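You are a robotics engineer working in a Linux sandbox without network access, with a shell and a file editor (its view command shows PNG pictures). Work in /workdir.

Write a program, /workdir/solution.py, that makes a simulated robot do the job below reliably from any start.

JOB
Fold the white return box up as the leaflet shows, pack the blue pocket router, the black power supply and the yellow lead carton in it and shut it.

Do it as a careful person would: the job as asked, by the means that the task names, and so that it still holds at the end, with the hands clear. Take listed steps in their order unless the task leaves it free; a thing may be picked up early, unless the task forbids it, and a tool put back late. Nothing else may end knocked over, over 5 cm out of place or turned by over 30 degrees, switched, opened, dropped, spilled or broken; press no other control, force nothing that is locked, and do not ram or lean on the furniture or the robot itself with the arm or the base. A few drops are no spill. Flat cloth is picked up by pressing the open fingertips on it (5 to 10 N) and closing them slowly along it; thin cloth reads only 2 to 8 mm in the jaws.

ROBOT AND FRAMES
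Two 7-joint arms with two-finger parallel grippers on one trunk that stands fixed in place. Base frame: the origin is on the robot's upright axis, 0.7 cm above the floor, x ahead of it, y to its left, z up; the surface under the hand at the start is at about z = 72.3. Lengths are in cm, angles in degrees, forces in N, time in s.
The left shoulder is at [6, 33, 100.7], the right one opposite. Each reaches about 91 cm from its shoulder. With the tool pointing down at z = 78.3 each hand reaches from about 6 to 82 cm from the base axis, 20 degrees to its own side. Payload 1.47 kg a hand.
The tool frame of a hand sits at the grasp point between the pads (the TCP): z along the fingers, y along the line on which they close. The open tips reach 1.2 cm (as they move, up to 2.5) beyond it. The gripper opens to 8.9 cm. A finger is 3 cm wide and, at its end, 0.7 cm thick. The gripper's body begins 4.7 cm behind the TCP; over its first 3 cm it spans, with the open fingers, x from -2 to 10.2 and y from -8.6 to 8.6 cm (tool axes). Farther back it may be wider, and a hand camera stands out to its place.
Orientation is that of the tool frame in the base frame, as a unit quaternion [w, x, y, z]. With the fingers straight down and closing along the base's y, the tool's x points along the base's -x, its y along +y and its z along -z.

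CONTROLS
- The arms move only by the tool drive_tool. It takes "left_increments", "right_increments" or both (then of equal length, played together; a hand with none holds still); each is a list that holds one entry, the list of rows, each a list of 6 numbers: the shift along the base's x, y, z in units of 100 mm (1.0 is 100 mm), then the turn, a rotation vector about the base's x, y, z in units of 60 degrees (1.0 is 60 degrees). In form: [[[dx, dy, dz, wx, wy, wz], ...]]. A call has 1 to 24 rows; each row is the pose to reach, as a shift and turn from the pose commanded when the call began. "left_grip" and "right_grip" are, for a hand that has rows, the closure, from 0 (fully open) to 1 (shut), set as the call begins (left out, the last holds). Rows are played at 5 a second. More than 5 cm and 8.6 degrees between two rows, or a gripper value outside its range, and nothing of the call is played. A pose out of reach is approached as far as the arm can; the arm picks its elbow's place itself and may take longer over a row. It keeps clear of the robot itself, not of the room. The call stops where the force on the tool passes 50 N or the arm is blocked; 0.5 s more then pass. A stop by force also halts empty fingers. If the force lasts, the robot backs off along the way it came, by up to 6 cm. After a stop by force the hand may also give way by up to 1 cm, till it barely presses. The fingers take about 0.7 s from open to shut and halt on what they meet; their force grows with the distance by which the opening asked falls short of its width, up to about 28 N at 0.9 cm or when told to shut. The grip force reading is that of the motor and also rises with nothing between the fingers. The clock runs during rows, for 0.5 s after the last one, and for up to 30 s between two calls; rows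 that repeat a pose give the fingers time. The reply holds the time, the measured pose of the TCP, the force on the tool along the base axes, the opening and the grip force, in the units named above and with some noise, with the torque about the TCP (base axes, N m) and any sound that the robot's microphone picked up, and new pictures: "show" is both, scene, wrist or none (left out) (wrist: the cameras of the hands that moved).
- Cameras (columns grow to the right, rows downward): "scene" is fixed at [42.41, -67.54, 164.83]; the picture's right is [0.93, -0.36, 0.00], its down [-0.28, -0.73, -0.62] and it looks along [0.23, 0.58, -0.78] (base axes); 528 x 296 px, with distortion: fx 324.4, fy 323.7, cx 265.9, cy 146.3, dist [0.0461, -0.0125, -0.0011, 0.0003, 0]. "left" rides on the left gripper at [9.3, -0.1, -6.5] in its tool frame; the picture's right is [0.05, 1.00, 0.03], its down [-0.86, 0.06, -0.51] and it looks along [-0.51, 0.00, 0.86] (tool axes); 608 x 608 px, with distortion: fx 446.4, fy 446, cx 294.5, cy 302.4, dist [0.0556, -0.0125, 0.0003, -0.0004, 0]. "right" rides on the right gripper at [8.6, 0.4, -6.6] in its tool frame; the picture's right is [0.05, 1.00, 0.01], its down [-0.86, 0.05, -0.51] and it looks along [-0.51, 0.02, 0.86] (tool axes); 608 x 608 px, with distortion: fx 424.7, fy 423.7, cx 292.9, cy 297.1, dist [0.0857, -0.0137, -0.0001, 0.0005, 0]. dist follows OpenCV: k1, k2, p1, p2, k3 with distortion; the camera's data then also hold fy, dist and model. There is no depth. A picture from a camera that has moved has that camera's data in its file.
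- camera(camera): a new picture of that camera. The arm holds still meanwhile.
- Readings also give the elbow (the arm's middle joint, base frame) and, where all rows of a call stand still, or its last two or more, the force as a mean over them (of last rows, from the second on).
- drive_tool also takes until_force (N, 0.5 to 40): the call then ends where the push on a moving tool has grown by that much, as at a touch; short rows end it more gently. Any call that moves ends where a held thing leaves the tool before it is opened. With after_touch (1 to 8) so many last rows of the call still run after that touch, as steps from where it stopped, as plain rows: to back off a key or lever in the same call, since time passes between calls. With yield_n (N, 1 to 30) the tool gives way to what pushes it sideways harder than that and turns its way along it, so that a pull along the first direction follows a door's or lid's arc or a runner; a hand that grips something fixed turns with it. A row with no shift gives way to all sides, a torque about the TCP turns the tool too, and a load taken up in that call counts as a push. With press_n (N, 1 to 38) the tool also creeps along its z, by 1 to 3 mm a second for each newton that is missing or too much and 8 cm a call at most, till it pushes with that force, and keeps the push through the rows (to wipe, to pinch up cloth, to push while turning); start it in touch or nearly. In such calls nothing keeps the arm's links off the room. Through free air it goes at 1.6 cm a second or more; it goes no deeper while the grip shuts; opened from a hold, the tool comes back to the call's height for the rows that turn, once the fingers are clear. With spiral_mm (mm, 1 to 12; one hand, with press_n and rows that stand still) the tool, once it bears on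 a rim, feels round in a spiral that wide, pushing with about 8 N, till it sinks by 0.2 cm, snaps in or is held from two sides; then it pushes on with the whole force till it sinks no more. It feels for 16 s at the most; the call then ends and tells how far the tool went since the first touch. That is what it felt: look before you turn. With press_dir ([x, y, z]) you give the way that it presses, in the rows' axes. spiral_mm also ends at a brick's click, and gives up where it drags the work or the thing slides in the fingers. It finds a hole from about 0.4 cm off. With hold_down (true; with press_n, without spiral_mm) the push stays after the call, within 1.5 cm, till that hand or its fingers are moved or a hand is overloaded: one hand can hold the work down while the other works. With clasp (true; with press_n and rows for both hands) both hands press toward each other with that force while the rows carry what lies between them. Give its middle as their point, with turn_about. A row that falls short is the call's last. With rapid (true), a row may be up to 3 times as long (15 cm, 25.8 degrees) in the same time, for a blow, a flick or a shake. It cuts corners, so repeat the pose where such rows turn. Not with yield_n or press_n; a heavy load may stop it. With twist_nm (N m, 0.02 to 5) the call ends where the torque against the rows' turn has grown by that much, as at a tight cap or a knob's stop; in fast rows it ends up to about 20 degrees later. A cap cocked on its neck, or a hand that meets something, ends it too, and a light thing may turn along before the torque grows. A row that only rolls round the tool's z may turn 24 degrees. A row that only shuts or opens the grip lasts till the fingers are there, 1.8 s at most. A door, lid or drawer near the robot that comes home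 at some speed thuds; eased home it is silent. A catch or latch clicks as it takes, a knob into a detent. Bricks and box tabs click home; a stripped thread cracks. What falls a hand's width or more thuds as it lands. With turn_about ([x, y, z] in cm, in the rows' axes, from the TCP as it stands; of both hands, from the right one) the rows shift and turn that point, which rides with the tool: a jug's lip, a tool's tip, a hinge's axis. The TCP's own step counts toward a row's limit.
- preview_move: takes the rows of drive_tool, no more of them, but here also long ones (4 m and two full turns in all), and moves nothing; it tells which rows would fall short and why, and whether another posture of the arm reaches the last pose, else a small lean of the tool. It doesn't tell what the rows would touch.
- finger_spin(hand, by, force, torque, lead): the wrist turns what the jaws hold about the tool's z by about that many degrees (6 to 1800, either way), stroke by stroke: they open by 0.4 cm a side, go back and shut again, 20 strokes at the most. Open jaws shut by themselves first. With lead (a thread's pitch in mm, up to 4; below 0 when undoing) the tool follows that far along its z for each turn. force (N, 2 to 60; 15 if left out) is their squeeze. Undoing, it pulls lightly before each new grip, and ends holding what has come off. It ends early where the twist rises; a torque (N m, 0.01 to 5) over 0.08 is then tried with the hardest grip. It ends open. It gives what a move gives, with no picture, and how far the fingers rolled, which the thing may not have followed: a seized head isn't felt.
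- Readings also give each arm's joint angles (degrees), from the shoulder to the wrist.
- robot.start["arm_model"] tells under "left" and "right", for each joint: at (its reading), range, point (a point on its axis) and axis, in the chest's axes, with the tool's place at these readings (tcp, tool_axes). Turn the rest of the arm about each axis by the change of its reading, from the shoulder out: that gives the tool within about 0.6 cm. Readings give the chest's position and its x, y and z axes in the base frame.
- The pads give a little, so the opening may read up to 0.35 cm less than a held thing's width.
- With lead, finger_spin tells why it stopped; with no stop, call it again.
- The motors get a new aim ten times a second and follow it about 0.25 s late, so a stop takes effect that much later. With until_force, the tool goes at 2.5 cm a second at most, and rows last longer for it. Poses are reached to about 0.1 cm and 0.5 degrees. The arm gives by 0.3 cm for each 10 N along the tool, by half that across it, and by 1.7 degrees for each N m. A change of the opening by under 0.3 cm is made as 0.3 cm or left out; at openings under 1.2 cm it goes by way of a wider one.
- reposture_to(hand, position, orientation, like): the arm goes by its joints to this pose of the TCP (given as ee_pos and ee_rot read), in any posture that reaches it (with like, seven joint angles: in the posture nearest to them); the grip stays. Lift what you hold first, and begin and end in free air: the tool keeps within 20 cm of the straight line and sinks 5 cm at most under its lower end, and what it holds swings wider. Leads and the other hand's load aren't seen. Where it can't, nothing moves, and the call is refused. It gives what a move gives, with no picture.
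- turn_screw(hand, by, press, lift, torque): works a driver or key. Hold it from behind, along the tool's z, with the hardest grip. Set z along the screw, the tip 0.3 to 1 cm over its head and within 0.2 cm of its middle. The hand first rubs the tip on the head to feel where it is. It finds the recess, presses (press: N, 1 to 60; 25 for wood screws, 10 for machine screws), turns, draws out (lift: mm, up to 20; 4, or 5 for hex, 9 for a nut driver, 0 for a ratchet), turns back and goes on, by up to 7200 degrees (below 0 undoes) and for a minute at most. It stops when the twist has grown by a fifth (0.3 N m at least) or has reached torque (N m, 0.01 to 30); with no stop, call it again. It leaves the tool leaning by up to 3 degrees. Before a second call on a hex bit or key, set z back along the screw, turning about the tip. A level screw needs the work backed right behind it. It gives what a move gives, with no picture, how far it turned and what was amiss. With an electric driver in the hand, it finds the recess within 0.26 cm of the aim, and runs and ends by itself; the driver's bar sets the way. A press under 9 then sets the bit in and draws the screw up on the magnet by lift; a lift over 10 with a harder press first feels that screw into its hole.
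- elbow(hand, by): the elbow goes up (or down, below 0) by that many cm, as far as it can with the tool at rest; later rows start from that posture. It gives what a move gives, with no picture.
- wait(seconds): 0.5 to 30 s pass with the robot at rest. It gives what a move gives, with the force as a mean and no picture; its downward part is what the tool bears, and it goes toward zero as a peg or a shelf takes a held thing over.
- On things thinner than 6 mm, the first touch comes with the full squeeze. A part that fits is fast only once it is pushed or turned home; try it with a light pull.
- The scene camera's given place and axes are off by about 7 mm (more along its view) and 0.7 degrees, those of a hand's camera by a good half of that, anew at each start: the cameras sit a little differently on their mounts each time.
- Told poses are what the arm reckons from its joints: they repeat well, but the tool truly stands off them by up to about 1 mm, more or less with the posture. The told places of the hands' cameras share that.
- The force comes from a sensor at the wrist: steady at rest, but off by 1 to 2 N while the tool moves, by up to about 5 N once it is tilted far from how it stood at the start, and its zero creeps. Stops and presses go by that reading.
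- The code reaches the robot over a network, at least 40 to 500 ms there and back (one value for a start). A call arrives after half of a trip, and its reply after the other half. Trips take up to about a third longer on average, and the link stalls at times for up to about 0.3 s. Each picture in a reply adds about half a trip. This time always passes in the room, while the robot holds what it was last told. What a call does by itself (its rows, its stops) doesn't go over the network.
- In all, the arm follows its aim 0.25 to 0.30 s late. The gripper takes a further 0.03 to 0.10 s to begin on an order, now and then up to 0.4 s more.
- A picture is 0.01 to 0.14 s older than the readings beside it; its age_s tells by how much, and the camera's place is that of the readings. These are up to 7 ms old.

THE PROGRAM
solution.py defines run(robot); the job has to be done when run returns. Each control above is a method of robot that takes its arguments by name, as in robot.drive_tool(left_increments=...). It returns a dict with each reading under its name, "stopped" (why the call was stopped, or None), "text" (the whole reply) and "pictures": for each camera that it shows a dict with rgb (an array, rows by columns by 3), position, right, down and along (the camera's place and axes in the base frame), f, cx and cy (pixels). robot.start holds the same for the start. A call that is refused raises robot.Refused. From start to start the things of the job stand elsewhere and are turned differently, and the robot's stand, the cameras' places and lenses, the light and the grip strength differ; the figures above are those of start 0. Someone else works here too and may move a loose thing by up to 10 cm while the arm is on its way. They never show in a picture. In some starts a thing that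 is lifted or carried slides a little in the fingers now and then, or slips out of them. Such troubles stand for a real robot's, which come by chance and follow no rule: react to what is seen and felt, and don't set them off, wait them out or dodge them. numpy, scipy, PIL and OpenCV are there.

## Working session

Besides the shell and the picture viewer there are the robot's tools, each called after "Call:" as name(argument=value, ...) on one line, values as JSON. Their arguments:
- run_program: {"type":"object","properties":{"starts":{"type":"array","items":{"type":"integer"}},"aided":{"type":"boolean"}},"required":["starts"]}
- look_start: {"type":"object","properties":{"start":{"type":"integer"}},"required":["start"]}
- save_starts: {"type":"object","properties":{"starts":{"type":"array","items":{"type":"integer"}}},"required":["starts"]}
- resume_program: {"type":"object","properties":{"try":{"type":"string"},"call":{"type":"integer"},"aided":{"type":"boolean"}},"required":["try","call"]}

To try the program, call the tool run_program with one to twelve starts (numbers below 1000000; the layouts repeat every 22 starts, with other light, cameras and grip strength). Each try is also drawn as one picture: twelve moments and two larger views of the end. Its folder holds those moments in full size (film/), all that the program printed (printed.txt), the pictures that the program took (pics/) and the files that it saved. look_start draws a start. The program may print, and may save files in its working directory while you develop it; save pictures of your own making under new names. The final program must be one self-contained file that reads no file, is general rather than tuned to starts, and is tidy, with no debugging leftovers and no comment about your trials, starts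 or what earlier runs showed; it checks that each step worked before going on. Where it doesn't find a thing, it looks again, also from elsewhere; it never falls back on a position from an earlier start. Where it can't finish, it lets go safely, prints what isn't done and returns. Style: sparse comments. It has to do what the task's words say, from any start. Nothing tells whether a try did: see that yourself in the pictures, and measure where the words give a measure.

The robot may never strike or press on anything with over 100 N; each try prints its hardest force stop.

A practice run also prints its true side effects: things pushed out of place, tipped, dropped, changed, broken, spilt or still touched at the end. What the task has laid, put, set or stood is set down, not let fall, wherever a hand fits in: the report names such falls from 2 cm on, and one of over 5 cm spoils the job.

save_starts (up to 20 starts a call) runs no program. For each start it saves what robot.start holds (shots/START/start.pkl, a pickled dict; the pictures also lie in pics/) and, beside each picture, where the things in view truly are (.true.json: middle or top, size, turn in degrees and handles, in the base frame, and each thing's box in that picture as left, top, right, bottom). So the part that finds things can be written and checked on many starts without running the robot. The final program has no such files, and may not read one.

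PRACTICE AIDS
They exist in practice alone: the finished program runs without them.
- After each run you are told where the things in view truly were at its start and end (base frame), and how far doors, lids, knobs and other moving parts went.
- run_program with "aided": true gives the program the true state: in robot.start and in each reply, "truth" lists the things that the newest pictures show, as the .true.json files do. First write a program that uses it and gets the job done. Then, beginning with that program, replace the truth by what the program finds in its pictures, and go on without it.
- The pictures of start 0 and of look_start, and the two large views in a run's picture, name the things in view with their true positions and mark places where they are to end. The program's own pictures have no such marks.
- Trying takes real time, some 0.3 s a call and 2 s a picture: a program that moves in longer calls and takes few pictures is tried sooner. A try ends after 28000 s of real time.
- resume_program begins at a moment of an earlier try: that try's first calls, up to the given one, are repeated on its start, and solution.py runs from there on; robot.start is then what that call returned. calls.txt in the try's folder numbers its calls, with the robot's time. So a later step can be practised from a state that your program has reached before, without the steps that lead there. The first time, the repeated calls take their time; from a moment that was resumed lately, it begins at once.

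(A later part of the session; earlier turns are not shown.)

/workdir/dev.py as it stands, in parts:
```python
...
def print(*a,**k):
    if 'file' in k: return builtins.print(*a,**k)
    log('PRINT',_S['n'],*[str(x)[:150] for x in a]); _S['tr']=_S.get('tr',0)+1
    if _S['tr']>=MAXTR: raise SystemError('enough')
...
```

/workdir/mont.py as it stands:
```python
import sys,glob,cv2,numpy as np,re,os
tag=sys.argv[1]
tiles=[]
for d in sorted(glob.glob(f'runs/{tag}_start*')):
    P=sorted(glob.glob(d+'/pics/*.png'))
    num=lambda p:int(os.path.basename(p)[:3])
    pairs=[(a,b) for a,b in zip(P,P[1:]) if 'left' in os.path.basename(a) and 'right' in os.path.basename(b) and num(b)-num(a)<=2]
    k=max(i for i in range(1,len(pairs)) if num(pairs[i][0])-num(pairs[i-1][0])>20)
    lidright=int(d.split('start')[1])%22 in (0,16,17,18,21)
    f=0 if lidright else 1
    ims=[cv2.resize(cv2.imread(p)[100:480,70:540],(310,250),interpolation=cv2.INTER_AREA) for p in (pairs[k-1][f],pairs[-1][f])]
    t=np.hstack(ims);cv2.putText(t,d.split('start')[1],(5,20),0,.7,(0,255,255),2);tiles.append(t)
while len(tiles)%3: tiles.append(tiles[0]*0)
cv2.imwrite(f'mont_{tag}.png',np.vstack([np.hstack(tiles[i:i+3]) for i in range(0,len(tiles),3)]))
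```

Call:
run_program(starts=[1066,1067,1068,1069,1070,1071,1072,1073,1074,1075,1076])

```text
start 1066: the program ran to its end; ended at 1008 s after 508 calls; force stops 0; side effects: none; picture: runs/099_start1066/film.png
truly, at the start (base frame, cm): white return box middle [57.0, 3.6, 73.5], turned -38.0 degrees; blue pocket router middle [55.5, -31.1, 74.4], turned 172.0 degrees; white return box inside top [57.1, 3.8, 73.7], turned -38.0 degrees; black power supply middle [52.5, 43.5, 74.5], turned 79.0 degrees; yellow lead carton middle [47.3, -25.7, 74.5], turned 14.0 degrees; white return box left side middle [47.2, 11.4, 73.5], turned to 0.0 degrees (shut 90.0, open 0.0); white return box left back ear middle [53.7, 19.6, 73.5], turned to 0.0 degrees (shut 90.0, open 0.0); white return box inner wall middle [47.1, -8.8, 73.5], turned to 0.0 degrees (shut 90.0, open 0.0); white return box left front ear middle [40.5, 3.0, 73.5], turned to -0.0 degrees (shut 90.0, open 0.0); white return box wall top middle [48.8, -6.7, 73.5], turned to -0.0 degrees (shut 90.0, open 0.0); white return box left lid wing middle [60.9, 27.1, 73.5], turned to 0.0 degrees (shut 90.0, open 0.0); white return box front wall middle [50.4, -4.6, 73.5], turned to -0.0 degrees (shut 90.0, open 0.0); white return box right front ear middle [60.1, -12.6, 73.5], turned to -0.0 degrees (shut 90.0, open 0.0); white return box back wall middle [63.5, 11.9, 73.5], turned to -0.0 degrees (shut 90.0, open 0.0); white return box lid middle [69.7, 19.7, 73.5], turned to 0.0 degrees (shut 90.0, open 0.0); white return box right side middle [66.8, -4.1, 73.5], turned to 0.0 degrees (shut 90.0, open 0.0)
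truly, at the end (base frame, cm): white return box middle [52.0, -9.0, 73.5], turned -5.0 degrees; white return box wall top middle [51.3, -16.8, 78.2], turned to 89.9 degrees (shut 90.0, open 0.0); white return box front wall middle [51.3, -17.1, 75.9], turned to 89.4 degrees (shut 90.0, open 0.0); white return box inner wall middle [51.4, -16.4, 75.9], turned to 89.3 degrees (shut 90.0, open 0.0); white return box lid flap middle [51.4, -16.0, 75.6], turned to 84.7 degrees (shut 90.0, open 0.0); white return box lid middle [52.1, -8.3, 77.9], turned to 95.0 degrees (shut 90.0, open 0.0); white return box left lid wing middle [42.5, -7.6, 76.1], turned to 91.2 degrees (shut 90.0, open 0.0); white return box right lid wing middle [61.7, -9.4, 76.1], turned to 92.2 degrees (shut 90.0, open 0.0); white return box left side middle [41.9, -8.1, 75.9], turned to 89.8 degrees (shut 90.0, open 0.0); white return box right side middle [62.2, -9.9, 75.9], turned to 89.8 degrees (shut 90.0, open 0.0); white return box back wall middle [52.8, -0.8, 75.9], turned to 87.5 degrees (shut 90.0, open 0.0)
truly, parts that move: white return box left side turns from 90 (shut) to 0 (open) degrees: 0 at the start, 0 to 147.8 on the way, 89.8 at the end; white return box left back ear turns from 90 (shut) to 0 (open) degrees: 0 at the start, -33.5 to 157.4 on the way, 89.4 at the end; white return box inner wall turns from 90 (shut) to 0 (open) degrees: 0 at the start, 0 to 108.6 on the way, 89.3 at the end; white return box left front ear turns from 90 (shut) to 0 (open) degrees: -0 at the start, -33.6 to 159.1 on the way, 89.6 at the end; white return box wall top turns from 90 (shut) to 0 (open) degrees: -0 at the start, -0.1 to 98 on the way, 89.9 at the end; white return box left lid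 wing turns from 90 (shut) to 0 (open) degrees: 0 at the start, 0 to 166.7 on the way, 91.2 at the end; white return box front wall turns from 90 (shut) to 0 (open) degrees: -0 at the start, -0 to 90.6 on the way, 89.4 at the end; white return box right front ear turns from 90 (shut) to 0 (open) degrees: -0 at the start, -27.9 to 157 on the way, 89.6 at the end

start 1067: the program ran to its end; ended at 1162 s after 532 calls; force stops 0; side effects: none; picture: runs/099_start1067/film.png
truly, at the start (base frame, cm): white return box middle [40.8, -0.9, 74.0], turned -23.0 degrees; blue pocket router middle [39.0, -32.4, 75.0], turned 88.0 degrees; white return box inside top [40.8, -0.7, 74.2], turned -23.0 degrees; black power supply middle [32.6, 32.7, 75.1], turned -109.0 degrees; yellow lead carton middle [57.3, -25.2, 74.9], turned 116.0 degrees; white return box right front ear middle [48.0, -15.7, 74.0], turned to -0.0 degrees (shut 90.0, open 0.0); white return box back wall middle [44.9, 8.8, 74.0], turned to -0.0 degrees (shut 90.0, open 0.0); white return box lid middle [48.9, 18.0, 74.0], turned to 0.0 degrees (shut 90.0, open 0.0); white return box inner wall middle [34.5, -15.4, 74.0], turned to 0.0 degrees (shut 90.0, open 0.0); white return box wall top middle [35.5, -13.0, 74.0], turned to -0.0 degrees (shut 90.0, open 0.0); white return box right side middle [52.2, -5.8, 74.0], turned to 0.0 degrees (shut 90.0, open 0.0); white return box front wall middle [36.6, -10.5, 74.0], turned to -0.0 degrees (shut 90.0, open 0.0); white return box left back ear middle [33.4, 13.7, 74.0], turned to 0.0 degrees (shut 90.0, open 0.0); white return box left lid wing middle [38.4, 22.8, 74.0], turned to 0.0 degrees (shut 90.0, open 0.0); white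 return box right back ear middle [56.4, 3.8, 74.0], turned to 0.0 degrees (shut 90.0, open 0.0); white return box right lid wing middle [59.6, 13.7, 74.0], turned to 0.0 degrees (shut 90.0, open 0.0)
truly, at the end (base frame, cm): white return box middle [40.9, -8.9, 74.0], turned -5.0 degrees; white return box wall top middle [40.2, -16.7, 78.7], turned to 90.4 degrees (shut 90.0, open 0.0); white return box front wall middle [40.2, -17.1, 76.4], turned to 89.4 degrees (shut 90.0, open 0.0); white return box inner wall middle [40.3, -16.4, 76.4], turned to 88.7 degrees (shut 90.0, open 0.0); white return box lid flap middle [40.3, -15.9, 76.1], turned to 84.7 degrees (shut 90.0, open 0.0); white return box lid middle [40.9, -8.2, 78.4], turned to 95.0 degrees (shut 90.0, open 0.0); white return box right lid wing middle [50.5, -9.2, 76.6], turned to 93.9 degrees (shut 90.0, open 0.0); white return box left lid wing middle [31.4, -7.6, 76.6], turned to 94.0 degrees (shut 90.0, open 0.0); white return box right side middle [51.0, -9.8, 76.4], turned to 89.8 degrees (shut 90.0, open 0.0); white return box left side middle [30.8, -8.1, 76.4], turned to 89.8 degrees (shut 90.0, open 0.0); white return box back wall middle [41.6, -0.7, 76.4], turned to 87.5 degrees (shut 90.0, open 0.0)
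truly, parts that move: white return box right front ear turns from 90 (shut) to 0 (open) degrees: -0 at the start, -34 to 158.3 on the way, 89.6 at the end; white return box back wall turns from 90 (shut) to 0 (open) degrees: -0 at the start, -0 to 90.5 on the way, 87.5 at the end; white return box lid turns from 90 (shut) to 0 (open) degrees: 0 at the start, -0.8 to 95 on the way, 95 at the end; white return box inner wall turns from 90 (shut) to 0 (open) degrees: 0 at the start, 0 to 108.3 on the way, 88.7 at the end; white return box wall top turns from 90 (shut) to 0 (open) degrees: -0 at the start, -0.1 to 98.1 on the way, 90.4 at the end; white return box right side turns from 90 (shut) to 0 (open) degrees: 0 at the start, 0 to 148 on the way, 89.8 at the end; white return box front wall turns from 90 (shut) to 0 (open) degrees: -0 at the start, -0 to 90.6 on the way, 89.4 at the end; white return box left back ear turns from 90 (shut) to 0 (open) degrees: 0 at the start, -27.9 to 157.8 on the way, 89.4 at the end

start 1068: the program ran to its end; ended at 1042 s after 500 calls; force stops 1, the hardest at 50 N; side effects: none; picture: runs/099_start1068/film.png
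truly, at the start (base frame, cm): white return box middle [60.4, -5.1, 73.9], turned -8.0 degrees; blue pocket router middle [51.3, -39.8, 74.8], turned 160.0 degrees; white return box inside top [60.4, -4.9, 74.0], turned -8.0 degrees; black power supply middle [70.8, -46.0, 74.9], turned 177.0 degrees; yellow lead carton middle [81.6, 25.4, 74.9], turned 20.0 degrees; white return box left back ear middle [49.5, 7.0, 73.9], turned to 0.0 degrees (shut 90.0, open 0.0); white return box left side middle [48.0, -3.3, 73.9], turned to 0.0 degrees (shut 90.0, open 0.0); white return box left lid wing middle [51.9, 17.2, 73.9], turned to 0.0 degrees (shut 90.0, open 0.0); white return box back wall middle [61.8, 5.4, 73.9], turned to -0.0 degrees (shut 90.0, open 0.0); white return box lid middle [63.2, 15.3, 73.9], turned to 0.0 degrees (shut 90.0, open 0.0); white return box left front ear middle [46.5, -14.0, 73.9], turned to -0.0 degrees (shut 90.0, open 0.0); white return box inner wall middle [58.2, -20.8, 73.9], turned to 0.0 degrees (shut 90.0, open 0.0); white return box lid flap middle [64.5, 24.7, 73.9], turned to 0.0 degrees (shut 90.0, open 0.0); white return box front wall middle [59.0, -15.5, 73.9], turned to -0.0 degrees (shut 90.0, open 0.0); white return box wall top middle [58.6, -18.2, 73.9], turned to -0.0 degrees (shut 90.0, open 0.0); white return box right back ear middle [74.2, 3.6, 73.9], turned to 0.0 degrees (shut 90.0, open 0.0)
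truly, at the end (base frame, cm): white return box wall top middle [55.6, -14.2, 78.6], turned to 90.7 degrees (shut 90.0, open 0.0); white return box front wall middle [55.6, -14.5, 76.3], turned to 89.4 degrees (shut 90.0, open 0.0); white return box inner wall middle [55.7, -13.8, 76.3], turned to 88.4 degrees (shut 90.0, open 0.0); white return box lid flap middle [55.7, -13.3, 76.0], turned to 84.8 degrees (shut 90.0, open 0.0); white return box lid middle [56.4, -5.6, 78.3], turned to 94.9 degrees (shut 90.0, open 0.0); white return box left lid wing middle [46.8, -5.0, 76.5], turned to 92.7 degrees (shut 90.0, open 0.0); white return box right lid wing middle [65.9, -6.7, 76.5], turned to 94.3 degrees (shut 90.0, open 0.0); white return box left side middle [46.2, -5.4, 76.3], turned to 89.8 degrees (shut 90.0, open 0.0); white return box right side middle [66.4, -7.3, 76.3], turned to 89.7 degrees (shut 90.0, open 0.0); white return box back wall middle [57.1, 1.9, 76.3], turned to 87.5 degrees (shut 90.0, open 0.0)
truly, parts that move: white return box left back ear turns from 90 (shut) to 0 (open) degrees: 0 at the start, -31.2 to 157.5 on the way, 89.4 at the end; white return box left side turns from 90 (shut) to 0 (open) degrees: 0 at the start, 0 to 147.3 on the way, 89.8 at the end; white return box left lid wing turns from 90 (shut) to 0 (open) degrees: 0 at the start, 0 to 168.8 on the way, 92.7 at the end; white return box back wall turns from 90 (shut) to 0 (open) degrees: -0 at the start, -0 to 90.5 on the way, 87.5 at the end; white return box lid turns from 90 (shut) to 0 (open) degrees: 0 at the start, -0.8 to 94.9 on the way, 94.9 at the end; white return box left front ear turns from 90 (shut) to 0 (open) degrees: -0 at the start, -31.2 to 158.4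 on the way, 89.6 at the end; white return box inner wall turns from 90 (shut) to 0 (open) degrees: 0 at the start, 0 to 108.5 on the way, 88.4 at the end; white return box lid flap turns from 90 (shut) to 0 (open) degrees: 0 at the start, 0 to 125.5 on the way, 84.8 at the end
Trouble: stopped in row 4 (left hand): the force on the tool passed its limit at 50 N (the readings are from after the stop); the commanded pose is now the measured one

start 1069: the program ran to its end; ended at 1077 s after 507 calls; force stops 0; side effects: none; picture: runs/099_start1069/film.png
truly, at the start (base frame, cm): white return box middle [57.1, 6.0, 73.5], turned 38.0 degrees; blue pocket router middle [58.5, 51.3, 74.5], turned -66.0 degrees; white return box inside top [57.0, 6.2, 73.7], turned 38.0 degrees; black power supply middle [57.1, -19.2, 74.6], turned 50.0 degrees; yellow lead carton middle [65.3, -28.3, 74.5], turned 58.0 degrees; white return box lid middle [44.5, 22.3, 73.5], turned to -0.0 degrees (shut 90.0, open 0.0); white return box left lid wing middle [35.2, 15.4, 73.5], turned to 0.0 degrees (shut 90.0, open 0.0); white return box back wall middle [50.6, 14.4, 73.5], turned to -0.0 degrees (shut 90.0, open 0.0); white return box left back ear middle [40.8, 6.6, 73.5], turned to 0.0 degrees (shut 90.0, open 0.0); white return box lid flap middle [38.6, 29.8, 73.5], turned to 0.0 degrees (shut 90.0, open 0.0); white return box right lid wing middle [53.4, 29.6, 73.5], turned to 0.0 degrees (shut 90.0, open 0.0); white return box left front ear middle [53.8, -10.1, 73.5], turned to -0.0 degrees (shut 90.0, open 0.0); white return box right back ear middle [60.5, 22.0, 73.5], turned to 0.0 degrees (shut 90.0, open 0.0); white return box left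 side middle [47.2, -1.6, 73.5], turned to 0.0 degrees (shut 90.0, open 0.0); white return box right side middle [66.9, 13.7, 73.5], turned to 0.0 degrees (shut 90.0, open 0.0); white return box front wall middle [63.5, -2.3, 73.5], turned to -0.0 degrees (shut 90.0, open 0.0)
truly, at the end (base frame, cm): white return box middle [51.9, -9.1, 73.5], turned 6.0 degrees; white return box wall top middle [52.7, -16.9, 78.2], turned to 90.2 degrees (shut 90.0, open 0.0); white return box front wall middle [52.7, -17.3, 75.9], turned to 89.4 degrees (shut 90.0, open 0.0); white return box inner wall middle [52.7, -16.5, 75.9], turned to 88.9 degrees (shut 90.0, open 0.0); white return box lid flap middle [52.6, -16.1, 75.6], turned to 84.7 degrees (shut 90.0, open 0.0); white return box lid middle [51.8, -8.4, 77.9], turned to 95.0 degrees (shut 90.0, open 0.0); white return box left lid wing middle [42.3, -9.6, 76.1], turned to 93.7 degrees (shut 90.0, open 0.0); white return box right lid wing middle [61.4, -7.7, 76.1], turned to 94.0 degrees (shut 90.0, open 0.0); white return box left side middle [41.8, -10.2, 75.9], turned to 89.8 degrees (shut 90.0, open 0.0); white return box right side middle [62.0, -8.1, 75.9], turned to 89.8 degrees (shut 90.0, open 0.0); white return box back wall middle [51.0, -0.9, 75.9], turned to 87.5 degrees (shut 90.0, open 0.0)
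truly, parts that move: white return box lid turns from 90 (shut) to 0 (open) degrees: -0 at the start, -0.8 to 95 on the way, 95 at the end; white return box left lid wing turns from 90 (shut) to 0 (open) degrees: 0 at the start, 0 to 170.5 on the way, 93.7 at the end; white return box back wall turns from 90 (shut) to 0 (open) degrees: -0 at the start, -0 to 90.5 on the way, 87.5 at the end; white return box left back ear turns from 90 (shut) to 0 (open) degrees: 0 at the start, -29.8 to 156.8 on the way, 89.4 at the end; white return box lid flap turns from 90 (shut) to 0 (open) degrees: 0 at the start, 0 to 123.5 on the way, 84.7 at the end; white return box right lid wing turns from 90 (shut) to 0 (open) degrees: 0 at the start, 0 to 171 on the way, 94 at the end; white return box left front ear turns from 90 (shut) to 0 (open) degrees: -0 at the start, -29.9 to 158.5 on the way, 89.6 at the end; white return box right back ear turns from 90 (shut) to 0 (open) degrees: 0 at the start, -27.9 to 155 on the way, 89.4 at the end

start 1070: the program ran to its end; ended at 1029 s after 537 calls; force stops 0; side effects: none; picture: runs/099_start1070/film.png
truly, at the start (base frame, cm): white return box middle [56.1, -15.3, 73.7], turned 1.0 degrees; blue pocket router middle [57.5, -40.9, 74.7], turned -146.0 degrees; white return box inside top [56.1, -15.1, 73.8], turned 1.0 degrees; black power supply middle [66.4, 29.4, 74.7], turned -154.0 degrees; yellow lead carton middle [46.5, -48.5, 74.7], turned -57.0 degrees; white return box left front ear middle [43.8, -26.2, 73.7], turned to -0.0 degrees (shut 90.0, open 0.0); white return box left lid wing middle [44.2, 5.4, 73.7], turned to 0.0 degrees (shut 90.0, open 0.0); white return box inner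 wall middle [56.4, -31.1, 73.7], turned to 0.0 degrees (shut 90.0, open 0.0); white return box wall top middle [56.3, -28.5, 73.7], turned to -0.0 degrees (shut 90.0, open 0.0); white return box left back ear middle [43.4, -5.0, 73.7], turned to 0.0 degrees (shut 90.0, open 0.0); white return box front wall middle [56.3, -25.8, 73.7], turned to -0.0 degrees (shut 90.0, open 0.0); white return box left side middle [43.6, -15.5, 73.7], turned to 0.0 degrees (shut 90.0, open 0.0); white return box lid middle [55.7, 5.3, 73.7], turned to 0.0 degrees (shut 90.0, open 0.0); white return box lid flap middle [55.5, 14.8, 73.7], turned to 0.0 degrees (shut 90.0, open 0.0); white return box back wall middle [55.9, -4.7, 73.7], turned to -0.0 degrees (shut 90.0, open 0.0); white return box right front ear middle [68.8, -25.8, 73.7], turned to -0.0 degrees (shut 90.0, open 0.0)
truly, at the end (base frame, cm): white return box wall top middle [51.4, -17.1, 78.4], turned to 90.5 degrees (shut 90.0, open 0.0); white return box front wall middle [51.3, -17.4, 76.0], turned to 89.4 degrees (shut 90.0, open 0.0); white return box inner wall middle [51.4, -16.7, 76.1], turned to 88.6 degrees (shut 90.0, open 0.0); white return box lid flap middle [51.4, -16.2, 75.8], turned to 84.7 degrees (shut 90.0, open 0.0); white return box lid middle [52.1, -8.5, 78.0], turned to 95.0 degrees (shut 90.0, open 0.0); white return box right lid wing middle [61.6, -9.6, 76.2], turned to 93.7 degrees (shut 90.0, open 0.0); white return box left lid wing middle [42.5, -7.9, 76.2], turned to 91.8 degrees (shut 90.0, open 0.0); white return box left side middle [41.9, -8.4, 76.0], turned to 89.9 degrees (shut 90.0, open 0.0); white return box right side middle [62.2, -10.1, 76.0], turned to 89.8 degrees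 (shut 90.0, open 0.0); white return box back wall middle [52.7, -1.0, 76.0], turned to 87.5 degrees (shut 90.0, open 0.0)
truly, parts that move: white return box left front ear turns from 90 (shut) to 0 (open) degrees: -0 at the start, -43.6 to 159 on the way, 89.6 at the end; white return box left lid wing turns from 90 (shut) to 0 (open) degrees: 0 at the start, 0 to 168.4 on the way, 91.8 at the end; white return box inner wall turns from 90 (shut) to 0 (open) degrees: 0 at the start, 0 to 108.6 on the way, 88.6 at the end; white return box wall top turns from 90 (shut) to 0 (open) degrees: -0 at the start, -0.1 to 98.1 on the way, 90.5 at the end; white return box left back ear turns from 90 (shut) to 0 (open) degrees: 0 at the start, -43.6 to 157.4 on the way, 89.4 at the end; white return box front wall turns from 90 (shut) to 0 (open) degrees: -0 at the start, -0 to 90.6 on the way, 89.4 at the end; white return box left side turns from 90 (shut) to 0 (open) degrees: 0 at the start, 0 to 150.2 on the way, 89.9 at the end; white return box lid turns from 90 (shut) to 0 (open) degrees: 0 at the start, -0.7 to 95 on the way, 95 at the end
Trouble: stopped in row 5 (right hand): the held thing left the tool; the commanded pose is now the measured one
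Trouble: stopped in row 5 (right hand): the held thing left the tool; the commanded pose is now the measured one
Trouble: stopped in row 5 (right hand): the held thing left the tool; the commanded pose is now the measured one

start 1071: the program ran to its end; ended at 1053 s after 494 calls; force stops 0; side effects: none; picture: runs/099_start1071/film.png
truly, at the start (base frame, cm): white return box middle [63.3, -22.5, 73.5], turned -15.0 degrees; blue pocket router middle [65.3, 33.9, 74.4], turned 131.0 degrees; white return box inside top [63.3, -22.3, 73.6], turned -15.0 degrees; black power supply middle [50.6, -45.4, 74.5], turned 107.0 degrees; yellow lead carton middle [65.2, -47.7, 74.5], turned -151.0 degrees; white return box left lid wing middle [57.4, 0.6, 73.5], turned to 0.0 degrees (shut 90.0, open 0.0); white return box left back ear middle [53.8, -9.2, 73.5], turned to 0.0 degrees (shut 90.0, open 0.0); white return box left front ear middle [48.5, -29.7, 73.5], turned to -0.0 degrees (shut 90.0, open 0.0); white return box lid middle [68.4, -2.6, 73.5], turned to 0.0 degrees (shut 90.0, open 0.0); white return box left side middle [51.2, -19.3, 73.5], turned to 0.0 degrees (shut 90.0, open 0.0); white return box inner wall middle [59.3, -37.8, 73.5], turned to 0.0 degrees (shut 90.0, open 0.0); white return box lid flap middle [70.9, 6.7, 73.5], turned to 0.0 degrees (shut 90.0, open 0.0); white return box wall top middle [59.9, -35.2, 73.5], turned to -0.0 degrees (shut 90.0, open 0.0); white return box front wall middle [60.6, -32.6, 73.5], turned to -0.0 degrees (shut 90.0, open 0.0); white return box back wall middle [65.9, -12.3, 73.5], turned to -0.0 degrees (shut 90.0, open 0.0); white return box right lid wing middle [79.7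, -5.2, 73.5], turned to 0.0 degrees (shut 90.0, open 0.0)
truly, at the end (base frame, cm): white return box middle [62.3, -6.0, 73.5], turned -8.0 degrees; white return box wall top middle [61.1, -13.8, 78.2], turned to 90.3 degrees (shut 90.0, open 0.0); white return box front wall middle [61.1, -14.1, 75.9], turned to 89.4 degrees (shut 90.0, open 0.0); white return box inner wall middle [61.2, -13.4, 75.9], turned to 88.8 degrees (shut 90.0, open 0.0); white return box lid flap middle [61.3, -12.9, 75.6], turned to 84.7 degrees (shut 90.0, open 0.0); white return box lid middle [62.4, -5.3, 77.9], turned to 94.9 degrees (shut 90.0, open 0.0); white return box right lid wing middle [71.8, -6.9, 76.1], turned to 92.7 degrees (shut 90.0, open 0.0); white return box right side middle [72.3, -7.4, 75.9], turned to 89.8 degrees (shut 90.0, open 0.0); white return box left lid wing middle [52.8, -4.1, 76.1], turned to 92.2 degrees (shut 90.0, open 0.0); white return box left side middle [52.2, -4.5, 75.9], turned to 89.9 degrees (shut 90.0, open 0.0); white return box back wall middle [63.4, 2.2, 75.9], turned to 87.5 degrees (shut 90.0, open 0.0)
truly, parts that move: white return box left lid wing turns from 90 (shut) to 0 (open) degrees: 0 at the start, 0 to 167.7 on the way, 92.2 at the end; white return box left back ear turns from 90 (shut) to 0 (open) degrees: 0 at the start, -35.7 to 156.3 on the way, 89.4 at the end; white return box left front ear turns from 90 (shut) to 0 (open) degrees: -0 at the start, -35.8 to 157.2 on the way, 89.6 at the end; white return box lid turns from 90 (shut) to 0 (open) degrees: 0 at the start, -0.7 to 94.9 on the way, 94.9 at the end; white return box left side turns from 90 (shut) to 0 (open) degrees: 0 at the start, 0 to 148.3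 on the way, 89.9 at the end; white return box inner wall turns from 90 (shut) to 0 (open) degrees: 0 at the start, 0 to 108.3 on the way, 88.8 at the end; white return box lid flap turns from 90 (shut) to 0 (open) degrees: 0 at the start, 0 to 122.4 on the way, 84.7 at the end; white return box wall top turns from 90 (shut) to 0 (open) degrees: -0 at the start, -0 to 98.1 on the way, 90.3 at the end

start 1072: the program ran to its end; ended at 1200 s after 551 calls; force stops 0; side effects: none; picture: runs/099_start1072/film.png
truly, at the start (base frame, cm): white return box middle [58.9, 12.7, 72.3], turned 136.0 degrees; blue pocket router middle [60.0, -29.3, 73.3], turned -98.0 degrees; white return box inside top [58.8, 12.6, 72.4], turned 136.0 degrees; black power supply middle [75.7, -10.1, 73.3], turned 35.0 degrees; yellow lead carton middle [48.0, 47.8, 73.3], turned 110.0 degrees; white return box left lid wing middle [52.8, -10.3, 72.3], turned to 0.0 degrees (shut 90.0, open 0.0); white return box right side middle [49.9, 21.3, 72.3], turned to 0.0 degrees (shut 90.0, open 0.0); white return box left back ear middle [60.7, -3.5, 72.3], turned to 0.0 degrees (shut 90.0, open 0.0); white return box right front ear middle [57.3, 29.1, 72.3], turned to -0.0 degrees (shut 90.0, open 0.0); white return box right back ear middle [42.7, 13.8, 72.3], turned to 0.0 degrees (shut 90.0, open 0.0); white return box lid middle [44.7, -2.2, 72.3], turned to -0.0 degrees (shut 90.0, open 0.0); white return box lid flap middle [38.1, -9.1, 72.3], turned to -0.0 degrees (shut 90.0, open 0.0); white return box back wall middle [51.6, 5.1, 72.3], turned to -0.0 degrees (shut 90.0, open 0.0); white return box front wall middle [66.2, 20.3, 72.3], turned to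 -0.0 degrees (shut 90.0, open 0.0); white return box left side middle [68.0, 4.0, 72.3], turned to 0.0 degrees (shut 90.0, open 0.0); white return box wall top middle [68.1, 22.2, 72.3], turned to -0.0 degrees (shut 90.0, open 0.0)
truly, at the end (base frame, cm): white return box wall top middle [51.0, 17.0, 77.0], turned to 90.4 degrees (shut 90.0, open 0.0); white return box front wall middle [51.0, 17.3, 74.7], turned to 89.4 degrees (shut 90.0, open 0.0); white return box inner wall middle [51.0, 16.6, 74.7], turned to 88.7 degrees (shut 90.0, open 0.0); white return box lid flap middle [51.1, 16.1, 74.4], turned to 84.8 degrees (shut 90.0, open 0.0); white return box lid middle [52.0, 8.5, 76.7], turned to 94.9 degrees (shut 90.0, open 0.0); white return box right lid wing middle [42.5, 7.6, 74.9], turned to 94.4 degrees (shut 90.0, open 0.0); white return box left lid wing middle [61.4, 9.8, 74.9], turned to 95.2 degrees (shut 90.0, open 0.0); white return box right side middle [41.8, 8.0, 74.7], turned to 89.9 degrees (shut 90.0, open 0.0); white return box left side middle [62.0, 10.3, 74.7], turned to 89.8 degrees (shut 90.0, open 0.0); white return box back wall middle [52.9, 1.0, 74.7], turned to 87.5 degrees (shut 90.0, open 0.0)
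truly, parts that move: white return box left lid wing turns from 90 (shut) to 0 (open) degrees: 0 at the start, 0 to 171.3 on the way, 95.2 at the end; white return box right side turns from 90 (shut) to 0 (open) degrees: 0 at the start, 0 to 148.3 on the way, 89.9 at the end; white return box left back ear turns from 90 (shut) to 0 (open) degrees: 0 at the start, -27.9 to 157 on the way, 89.4 at the end; white return box right front ear turns from 90 (shut) to 0 (open) degrees: -0 at the start, -35.8 to 158.7 on the way, 89.6 at the end; white return box right back ear turns from 90 (shut) to 0 (open) degrees: 0 at the start, -35.8 to 157.1 on the way, 89.4 at the end; white return box lid turns from 90 (shut) to 0 (open) degrees: -0 at the start, -0.8 to 94.9 on the way, 94.9 at the end; white return box lid flap turns from 90 (shut) to 0 (open) degrees: -0 at the start, -0 to 122.5 on the way, 84.8 at the end; white return box back wall turns from 90 (shut) to 0 (open) degrees: -0 at the start, -0 to 90.5 on the way, 87.5 at the end

start 1073: the program ran to its end; ended at 1195 s after 526 calls; force stops 1, the hardest at 50 N; side effects: none; picture: runs/099_start1073/film.png
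truly, at the start (base frame, cm): white return box middle [56.5, 15.6, 72.4], turned -174.0 degrees; blue pocket router middle [48.5, -26.4, 73.3], turned -143.0 degrees; white return box inside top [56.5, 15.5, 72.5], turned -174.0 degrees; black power supply middle [61.3, 44.9, 73.5], turned -22.0 degrees; yellow lead carton middle [60.9, -24.1, 73.3], turned 72.0 degrees; white return box right front ear middle [43.0, 25.1, 72.4], turned to -0.0 degrees (shut 90.0, open 0.0); white return box right lid wing middle [47.1, -6.3, 72.4], turned to 0.0 degrees (shut 90.0, open 0.0); white return box inner wall middle [54.9, 31.4, 72.4], turned to 0.0 degrees (shut 90.0, open 0.0); white return box wall top middle [55.1, 28.8, 72.4], turned to -0.0 degrees (shut 90.0, open 0.0); white return box front wall middle [55.4, 26.1, 72.4], turned to -0.0 degrees (shut 90.0, open 0.0); white return box right side middle [44.0, 14.4, 72.4], turned to 0.0 degrees (shut 90.0, open 0.0); white return box lid flap middle [59.5, -14.3, 72.4], turned to 0.0 degrees (shut 90.0, open 0.0); white return box lid middle [58.5, -4.8, 72.4], turned to 0.0 degrees (shut 90.0, open 0.0); white return box right back ear middle [45.1, 3.9, 72.4], turned to 0.0 degrees (shut 90.0, open 0.0); white return box left front ear middle [67.8, 27.6, 72.4], turned to -0.0 degrees (shut 90.0, open 0.0); white return box back wall middle [57.5, 5.2, 72.4], turned to -0.0 degrees (shut 90.0, open 0.0)
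truly, at the end (base frame, cm): white return box wall top middle [51.2, 17.2, 77.1], turned to 91.2 degrees (shut 90.0, open 0.0); white return box front wall middle [51.2, 17.5, 74.8], turned to 89.4 degrees (shut 90.0, open 0.0); white return box inner wall middle [51.2, 16.8, 74.8], turned to 88.0 degrees (shut 90.0, open 0.0); white return box lid flap middle [51.2, 16.3, 74.5], turned to 84.7 degrees (shut 90.0, open 0.0); white return box lid middle [51.2, 8.6, 76.8], turned to 94.9 degrees (shut 90.0, open 0.0); white return box left lid wing middle [60.8, 8.9, 74.9], turned to 95.2 degrees (shut 90.0, open 0.0); white return box right lid wing middle [41.7, 8.8, 75.0], turned to 94.9 degrees (shut 90.0, open 0.0); white return box left side middle [61.4, 9.3, 74.8], turned to 89.7 degrees (shut 90.0, open 0.0); white return box right side middle [41.1, 9.2, 74.8], turned to 89.8 degrees (shut 90.0, open 0.0); white return box back wall middle [51.3, 1.0, 74.8], turned to 87.5 degrees (shut 90.0, open 0.0)
truly, parts that move: white return box right front ear turns from 90 (shut) to 0 (open) degrees: -0 at the start, -36.5 to 157.6 on the way, 89.6 at the end; white return box right lid wing turns from 90 (shut) to 0 (open) degrees: 0 at the start, 0 to 170 on the way, 94.9 at the end; white return box inner wall turns from 90 (shut) to 0 (open) degrees: 0 at the start, 0 to 108.7 on the way, 88 at the end; white return box wall top turns from 90 (shut) to 0 (open) degrees: -0 at the start, -0.1 to 98 on the way, 91.2 at the end; white return box front wall turns from 90 (shut) to 0 (open) degrees: -0 at the start, -0 to 90.6 on the way, 89.4 at the end; white return box right side turns from 90 (shut) to 0 (open) degrees: 0 at the start, 0 to 148.5 on the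 way, 89.8 at the end; white return box lid flap turns from 90 (shut) to 0 (open) degrees: 0 at the start, 0 to 123.1 on the way, 84.7 at the end; white return box lid turns from 90 (shut) to 0 (open) degrees: 0 at the start, -0.8 to 94.9 on the way, 94.9 at the end
Trouble: stopped in row 1 (right hand): the force on the tool passed its limit at 50 N (the readings are from after the stop); the commanded pose is now the measured one

start 1074: the program ran to its end; ended at 1062 s after 512 calls; force stops 0; side effects: none; picture: runs/099_start1074/film.png
truly, at the start (base frame, cm): white return box middle [59.4, 4.7, 73.3], turned -179.0 degrees; blue pocket router middle [53.5, -33.3, 74.2], turned -115.0 degrees; white return box inside top [59.4, 4.5, 73.4], turned -179.0 degrees; black power supply middle [54.0, -50.9, 74.2], turned -174.0 degrees; yellow lead carton middle [52.7, 35.4, 74.3], turned -82.0 degrees; white return box right front ear middle [46.7, 15.3, 73.3], turned to -0.0 degrees (shut 90.0, open 0.0); white return box right side middle [46.9, 4.5, 73.3], turned to 0.0 degrees (shut 90.0, open 0.0); white return box front wall middle [59.3, 15.2, 73.3], turned to -0.0 degrees (shut 90.0, open 0.0); white return box wall top middle [59.2, 17.9, 73.3], turned to -0.0 degrees (shut 90.0, open 0.0); white return box lid flap middle [59.7, -25.4, 73.3], turned to 0.0 degrees (shut 90.0, open 0.0); white return box right back ear middle [47.0, -5.9, 73.3], turned to 0.0 degrees (shut 90.0, open 0.0); white return box inner wall middle [59.2, 20.5, 73.3], turned to 0.0 degrees (shut 90.0, open 0.0); white return box right lid wing middle [48.1, -16.3, 73.3], turned to 0.0 degrees (shut 90.0, open 0.0); white return box lid middle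 [59.6, -15.9, 73.3], turned to 0.0 degrees (shut 90.0, open 0.0); white return box back wall middle [59.5, -5.9, 73.3], turned to -0.0 degrees (shut 90.0, open 0.0); white return box left lid wing middle [71.1, -16.0, 73.3], turned to 0.0 degrees (shut 90.0, open 0.0)
truly, at the end (base frame, cm): white return box wall top middle [52.3, 16.9, 78.0], turned to 90.1 degrees (shut 90.0, open 0.0); white return box front wall middle [52.3, 17.3, 75.7], turned to 89.4 degrees (shut 90.0, open 0.0); white return box inner wall middle [52.2, 16.5, 75.7], turned to 89.0 degrees (shut 90.0, open 0.0); white return box lid flap middle [52.2, 16.1, 75.4], turned to 84.7 degrees (shut 90.0, open 0.0); white return box lid middle [52.0, 8.4, 77.7], turned to 95.0 degrees (shut 90.0, open 0.0); white return box left lid wing middle [61.6, 8.3, 75.9], turned to 93.3 degrees (shut 90.0, open 0.0); white return box right lid wing middle [42.4, 8.9, 75.9], turned to 93.5 degrees (shut 90.0, open 0.0); white return box left side middle [62.2, 8.7, 75.7], turned to 89.8 degrees (shut 90.0, open 0.0); white return box right side middle [41.8, 9.4, 75.7], turned to 89.8 degrees (shut 90.0, open 0.0); white return box back wall middle [51.7, 0.8, 75.7], turned to 87.5 degrees (shut 90.0, open 0.0)
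truly, parts that move: white return box right front ear turns from 90 (shut) to 0 (open) degrees: -0 at the start, -33.5 to 158.5 on the way, 89.6 at the end; white return box right side turns from 90 (shut) to 0 (open) degrees: 0 at the start, 0 to 147.8 on the way, 89.8 at the end; white return box front wall turns from 90 (shut) to 0 (open) degrees: -0 at the start, -0 to 90.6 on the way, 89.4 at the end; white return box wall top turns from 90 (shut) to 0 (open) degrees: -0 at the start, -0.1 to 98.1 on the way, 90.1 at the end; white return box lid flap turns from 90 (shut) to 0 (open) degrees: 0 at the start, 0 to 121.9 on the way, 84.7 at the end; white return box right back ear turns from 90 (shut) to 0 (open) degrees: 0 at the start, -33.5 to 155.8 on the way, 89.4 at the end; white return box inner wall turns from 90 (shut) to 0 (open) degrees: 0 at the start, 0 to 108.7 on the way, 89 at the end; white return box right lid wing turns from 90 (shut) to 0 (open) degrees: 0 at the start, 0 to 169.8 on the way, 93.5 at the end

start 1075: the program ran to its end; ended at 1039 s after 500 calls; force stops 0; side effects: none; picture: runs/099_start1075/film.png
truly, at the start (base frame, cm): white return box middle [60.2, -1.1, 73.0], turned -16.0 degrees; blue pocket router middle [60.2, -29.0, 74.1], turned 73.0 degrees; white return box inside top [60.2, -1.0, 73.2], turned -16.0 degrees; black power supply middle [59.6, 39.1, 74.0], turned 101.0 degrees; yellow lead carton middle [77.9, -36.8, 74.0], turned -137.0 degrees; white return box left back ear middle [51.0, 12.3, 73.0], turned to 0.0 degrees (shut 90.0, open 0.0); white return box left side middle [48.1, 2.3, 73.0], turned to 0.0 degrees (shut 90.0, open 0.0); white return box left lid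 wing middle [54.7, 22.0, 73.0], turned to 0.0 degrees (shut 90.0, open 0.0); white return box back wall middle [63.0, 9.0, 73.0], turned to -0.0 degrees (shut 90.0, open 0.0); white return box left front ear middle [45.3, -8.1, 73.0], turned to -0.0 degrees (shut 90.0, open 0.0); white return box lid middle [65.7, 18.6, 73.0], turned to 0.0 degrees (shut 90.0, open 0.0); white return box inner wall middle [55.9, -16.4, 73.0], turned to 0.0 degrees (shut 90.0, open 0.0); white return box wall top middle [56.6, -13.9, 73.0], turned to -0.0 degrees (shut 90.0, open 0.0); white return box front wall middle [57.4, -11.3, 73.0], turned to -0.0 degrees (shut 90.0, open 0.0); white return box lid flap middle [68.3, 27.8, 73.0], turned to 0.0 degrees (shut 90.0, open 0.0); white return box right back ear middle [75.1, 5.6, 73.0], turned to 0.0 degrees (shut 90.0, open 0.0)
truly, at the end (base frame, cm): white return box middle [55.6, -9.1, 73.0], turned -2.0 degrees; white return box wall top middle [55.3, -17.0, 77.7], turned to 90.4 degrees (shut 90.0, open 0.0); white return box front wall middle [55.3, -17.3, 75.4], turned to 89.4 degrees (shut 90.0, open 0.0); white return box inner wall middle [55.3, -16.6, 75.4], turned to 88.8 degrees (shut 90.0, open 0.0); white return box lid flap middle [55.3, -16.1, 75.1], turned to 84.7 degrees (shut 90.0, open 0.0); white return box lid middle [55.7, -8.4, 77.4], turned to 95.0 degrees (shut 90.0, open 0.0); white return box right lid wing middle [65.2, -9.1, 75.6], turned to 93.0 degrees (shut 90.0, open 0.0); white return box left lid wing middle [46.0, -8.2, 75.6], turned to 91.1 degrees (shut 90.0, open 0.0); white return box right side middle [65.8, -9.6, 75.4], turned to 89.8 degrees (shut 90.0, open 0.0); white return box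 left side middle [45.5, -8.7, 75.4], turned to 89.9 degrees (shut 90.0, open 0.0); white return box back wall middle [56.0, -0.9, 75.4], turned to 87.5 degrees (shut 90.0, open 0.0)
truly, parts that move: white return box left back ear turns from 90 (shut) to 0 (open) degrees: 0 at the start, -35 to 159 on the way, 89.4 at the end; white return box left side turns from 90 (shut) to 0 (open) degrees: 0 at the start, 0 to 148.2 on the way, 89.9 at the end; white return box left lid wing turns from 90 (shut) to 0 (open) degrees: 0 at the start, 0 to 166.3 on the way, 91.1 at the end; white return box back wall turns from 90 (shut) to 0 (open) degrees: -0 at the start, -0 to 90.5 on the way, 87.5 at the end; white return box left front ear turns from 90 (shut) to 0 (open) degrees: -0 at the start, -35.1 to 159.1 on the way, 89.6 at the end; white return box lid turns from 90 (shut) to 0 (open) degrees: 0 at the start, -0.8 to 95 on the way, 95 at the end; white return box inner wall turns from 90 (shut) to 0 (open) degrees: 0 at the start, 0 to 108.3 on the way, 88.8 at the end; white return box wall top turns from 90 (shut) to 0 (open) degrees: -0 at the start, -0.1 to 98.1 on the way, 90.4 at the end

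start 1076: the program ran to its end; ended at 1150 s after 524 calls; force stops 0; side effects: none; picture: runs/099_start1076/film.png
truly, at the start (base frame, cm): white return box middle [58.9, -8.0, 72.9], turned 1.0 degrees; blue pocket router middle [76.1, 37.7, 73.8], turned -34.0 degrees; white return box inside top [58.9, -7.8, 73.1], turned 1.0 degrees; black power supply middle [54.2, -32.8, 73.8], turned 34.0 degrees; yellow lead carton middle [84.0, -28.7, 73.9], turned -141.0 degrees; white return box left front ear middle [46.7, -19.1, 72.9], turned to -0.0 degrees (shut 90.0, open 0.0); white return box left lid wing middle [46.9, 12.5, 72.9], turned to 0.0 degrees (shut 90.0, open 0.0); white return box left back ear middle [46.2, 2.1, 72.9], turned to 0.0 degrees (shut 90.0, open 0.0); white return box left side middle [46.4, -8.3, 72.9], turned to 0.0 degrees (shut 90.0, open 0.0); white return box lid middle [58.4, 12.5, 72.9], turned to 0.0 degrees (shut 90.0, open 0.0); white return box lid flap middle [58.2, 22.1, 72.9], turned to 0.0 degrees (shut 90.0, open 0.0); white return box wall top middle [59.3, -21.2, 72.9], turned to -0.0 degrees (shut 90.0, open 0.0); white return box front wall middle [59.2, -18.5, 72.9], turned to -0.0 degrees (shut 90.0, open 0.0); white return box inner wall middle [59.3, -23.9, 72.9], turned to 0.0 degrees (shut 90.0, open 0.0); white return box back wall middle [58.7, 2.5, 72.9], turned to -0.0 degrees (shut 90.0, open 0.0); white return box right lid wing middle [69.9, 13.1, 72.9], turned to 0.0 degrees (shut 90.0, open 0.0)
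truly, at the end (base frame, cm): white return box middle [56.1, -9.1, 72.9], turned 5.0 degrees; white return box inside top [56.1, -9.0, 73.1], turned 5.0 degrees; white return box wall top middle [56.8, -17.0, 77.6], turned to 90.7 degrees (shut 90.0, open 0.0); white return box front wall middle [56.8, -17.3, 75.3], turned to 89.4 degrees (shut 90.0, open 0.0); white return box inner wall middle [56.7, -16.6, 75.3], turned to 88.4 degrees (shut 90.0, open 0.0); white return box lid flap middle [56.7, -16.1, 75.0], turned to 84.7 degrees (shut 90.0, open 0.0); white return box lid middle [56.0, -8.4, 77.3], turned to 95.0 degrees (shut 90.0, open 0.0); white return box left lid wing middle [46.5, -9.5, 75.5], turned to 92.9 degrees (shut 90.0, open 0.0); white return box right lid wing middle [65.6, -7.8, 75.5], turned to 93.5 degrees (shut 90.0, open 0.0); white return box left side middle [46.0, -10.0, 75.3], turned to 89.8 degrees (shut 90.0, open 0.0); white return box right side middle [66.2, -8.2, 75.3], turned to 89.8 degrees (shut 90.0, open 0.0); white return box back wall middle [55.3, -0.9, 75.3], turned to 87.5 degrees (shut 90.0, open 0.0)
truly, parts that move: white return box left front ear turns from 90 (shut) to 0 (open) degrees: -0 at the start, -33.8 to 158.3 on the way, 89.6 at the end; white return box left lid wing turns from 90 (shut) to 0 (open) degrees: 0 at the start, 0 to 168.3 on the way, 92.9 at the end; white return box left back ear turns from 90 (shut) to 0 (open) degrees: 0 at the start, -33.7 to 156.2 on the way, 89.4 at the end; white return box left side turns from 90 (shut) to 0 (open) degrees: 0 at the start, 0 to 147.9 on the way, 89.8 at the end; white return box lid turns from 90 (shut) to 0 (open) degrees: 0 at the start,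 -0.8 to 95 on the way, 95 at the end; white return box lid flap turns from 90 (shut) to 0 (open) degrees: 0 at the start, 0 to 121.6 on the way, 84.7 at the end; white return box wall top turns from 90 (shut) to 0 (open) degrees: -0 at the start, -0.1 to 98 on the way, 90.7 at the end; white return box front wall turns from 90 (shut) to 0 (open) degrees: -0 at the start, -0 to 90.6 on the way, 89.4 at the end
Trouble: stopped in row 7 (right hand): the held thing left the tool; the commanded pose is now the measured one
```

```bash
cd /workdir && cmp solution.py solution_098.py && echo same && python3 -c "import ast;ast.parse(open('solution.py').read());print('parses')" && wc -l solution.py && grep -n "#\|print(\|open(" solution.py | head -30; python3 mont.py 099; ls -t | head
```

```text
same
parses
1592 solution.py
976:        # A back ear that stands out catches on the back wall as that comes up, and levers the front wall open.
1407:        # The call can stop as if a thing had left the jaws while they only brush it.
1429:    def half_open(self, h):
1434:        if self.half_open(h) and self.hands.last[h + '_gripper_force'] <= 5:
1436:        return self.half_open(h) and self.hands.last[h + '_gripper_force'] > 5
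1550:            if self.half_open(h):
1577:                print('Trouble:', trouble)
1592:        print('Not done:', ', '.join(what for what, _ in steps))
mont_099.png
runs
mont_098s.png
mont_098.png
solution_098.py
solution.py
tl4.py
exp_rf.py
job.py
```

```bash
cd /workdir && python3 -c "
from PIL import Image
i=Image.open('mont_099.png');print(i.size)
s=1300/i.size[0]
i.resize((1300,int(i.size[1]*s)),Image.LANCZOS).save('mont_099s.png')"
```

```text
(1860, 1000)
```

View /workdir/mont_099s.png

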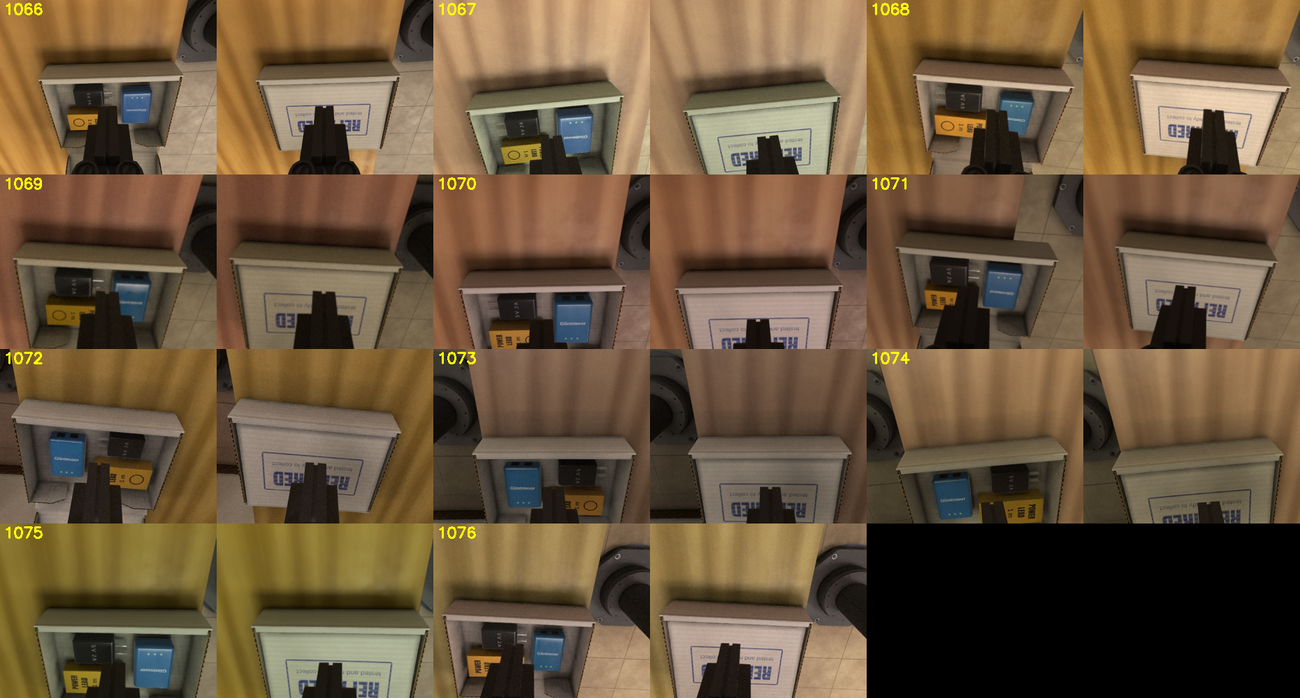

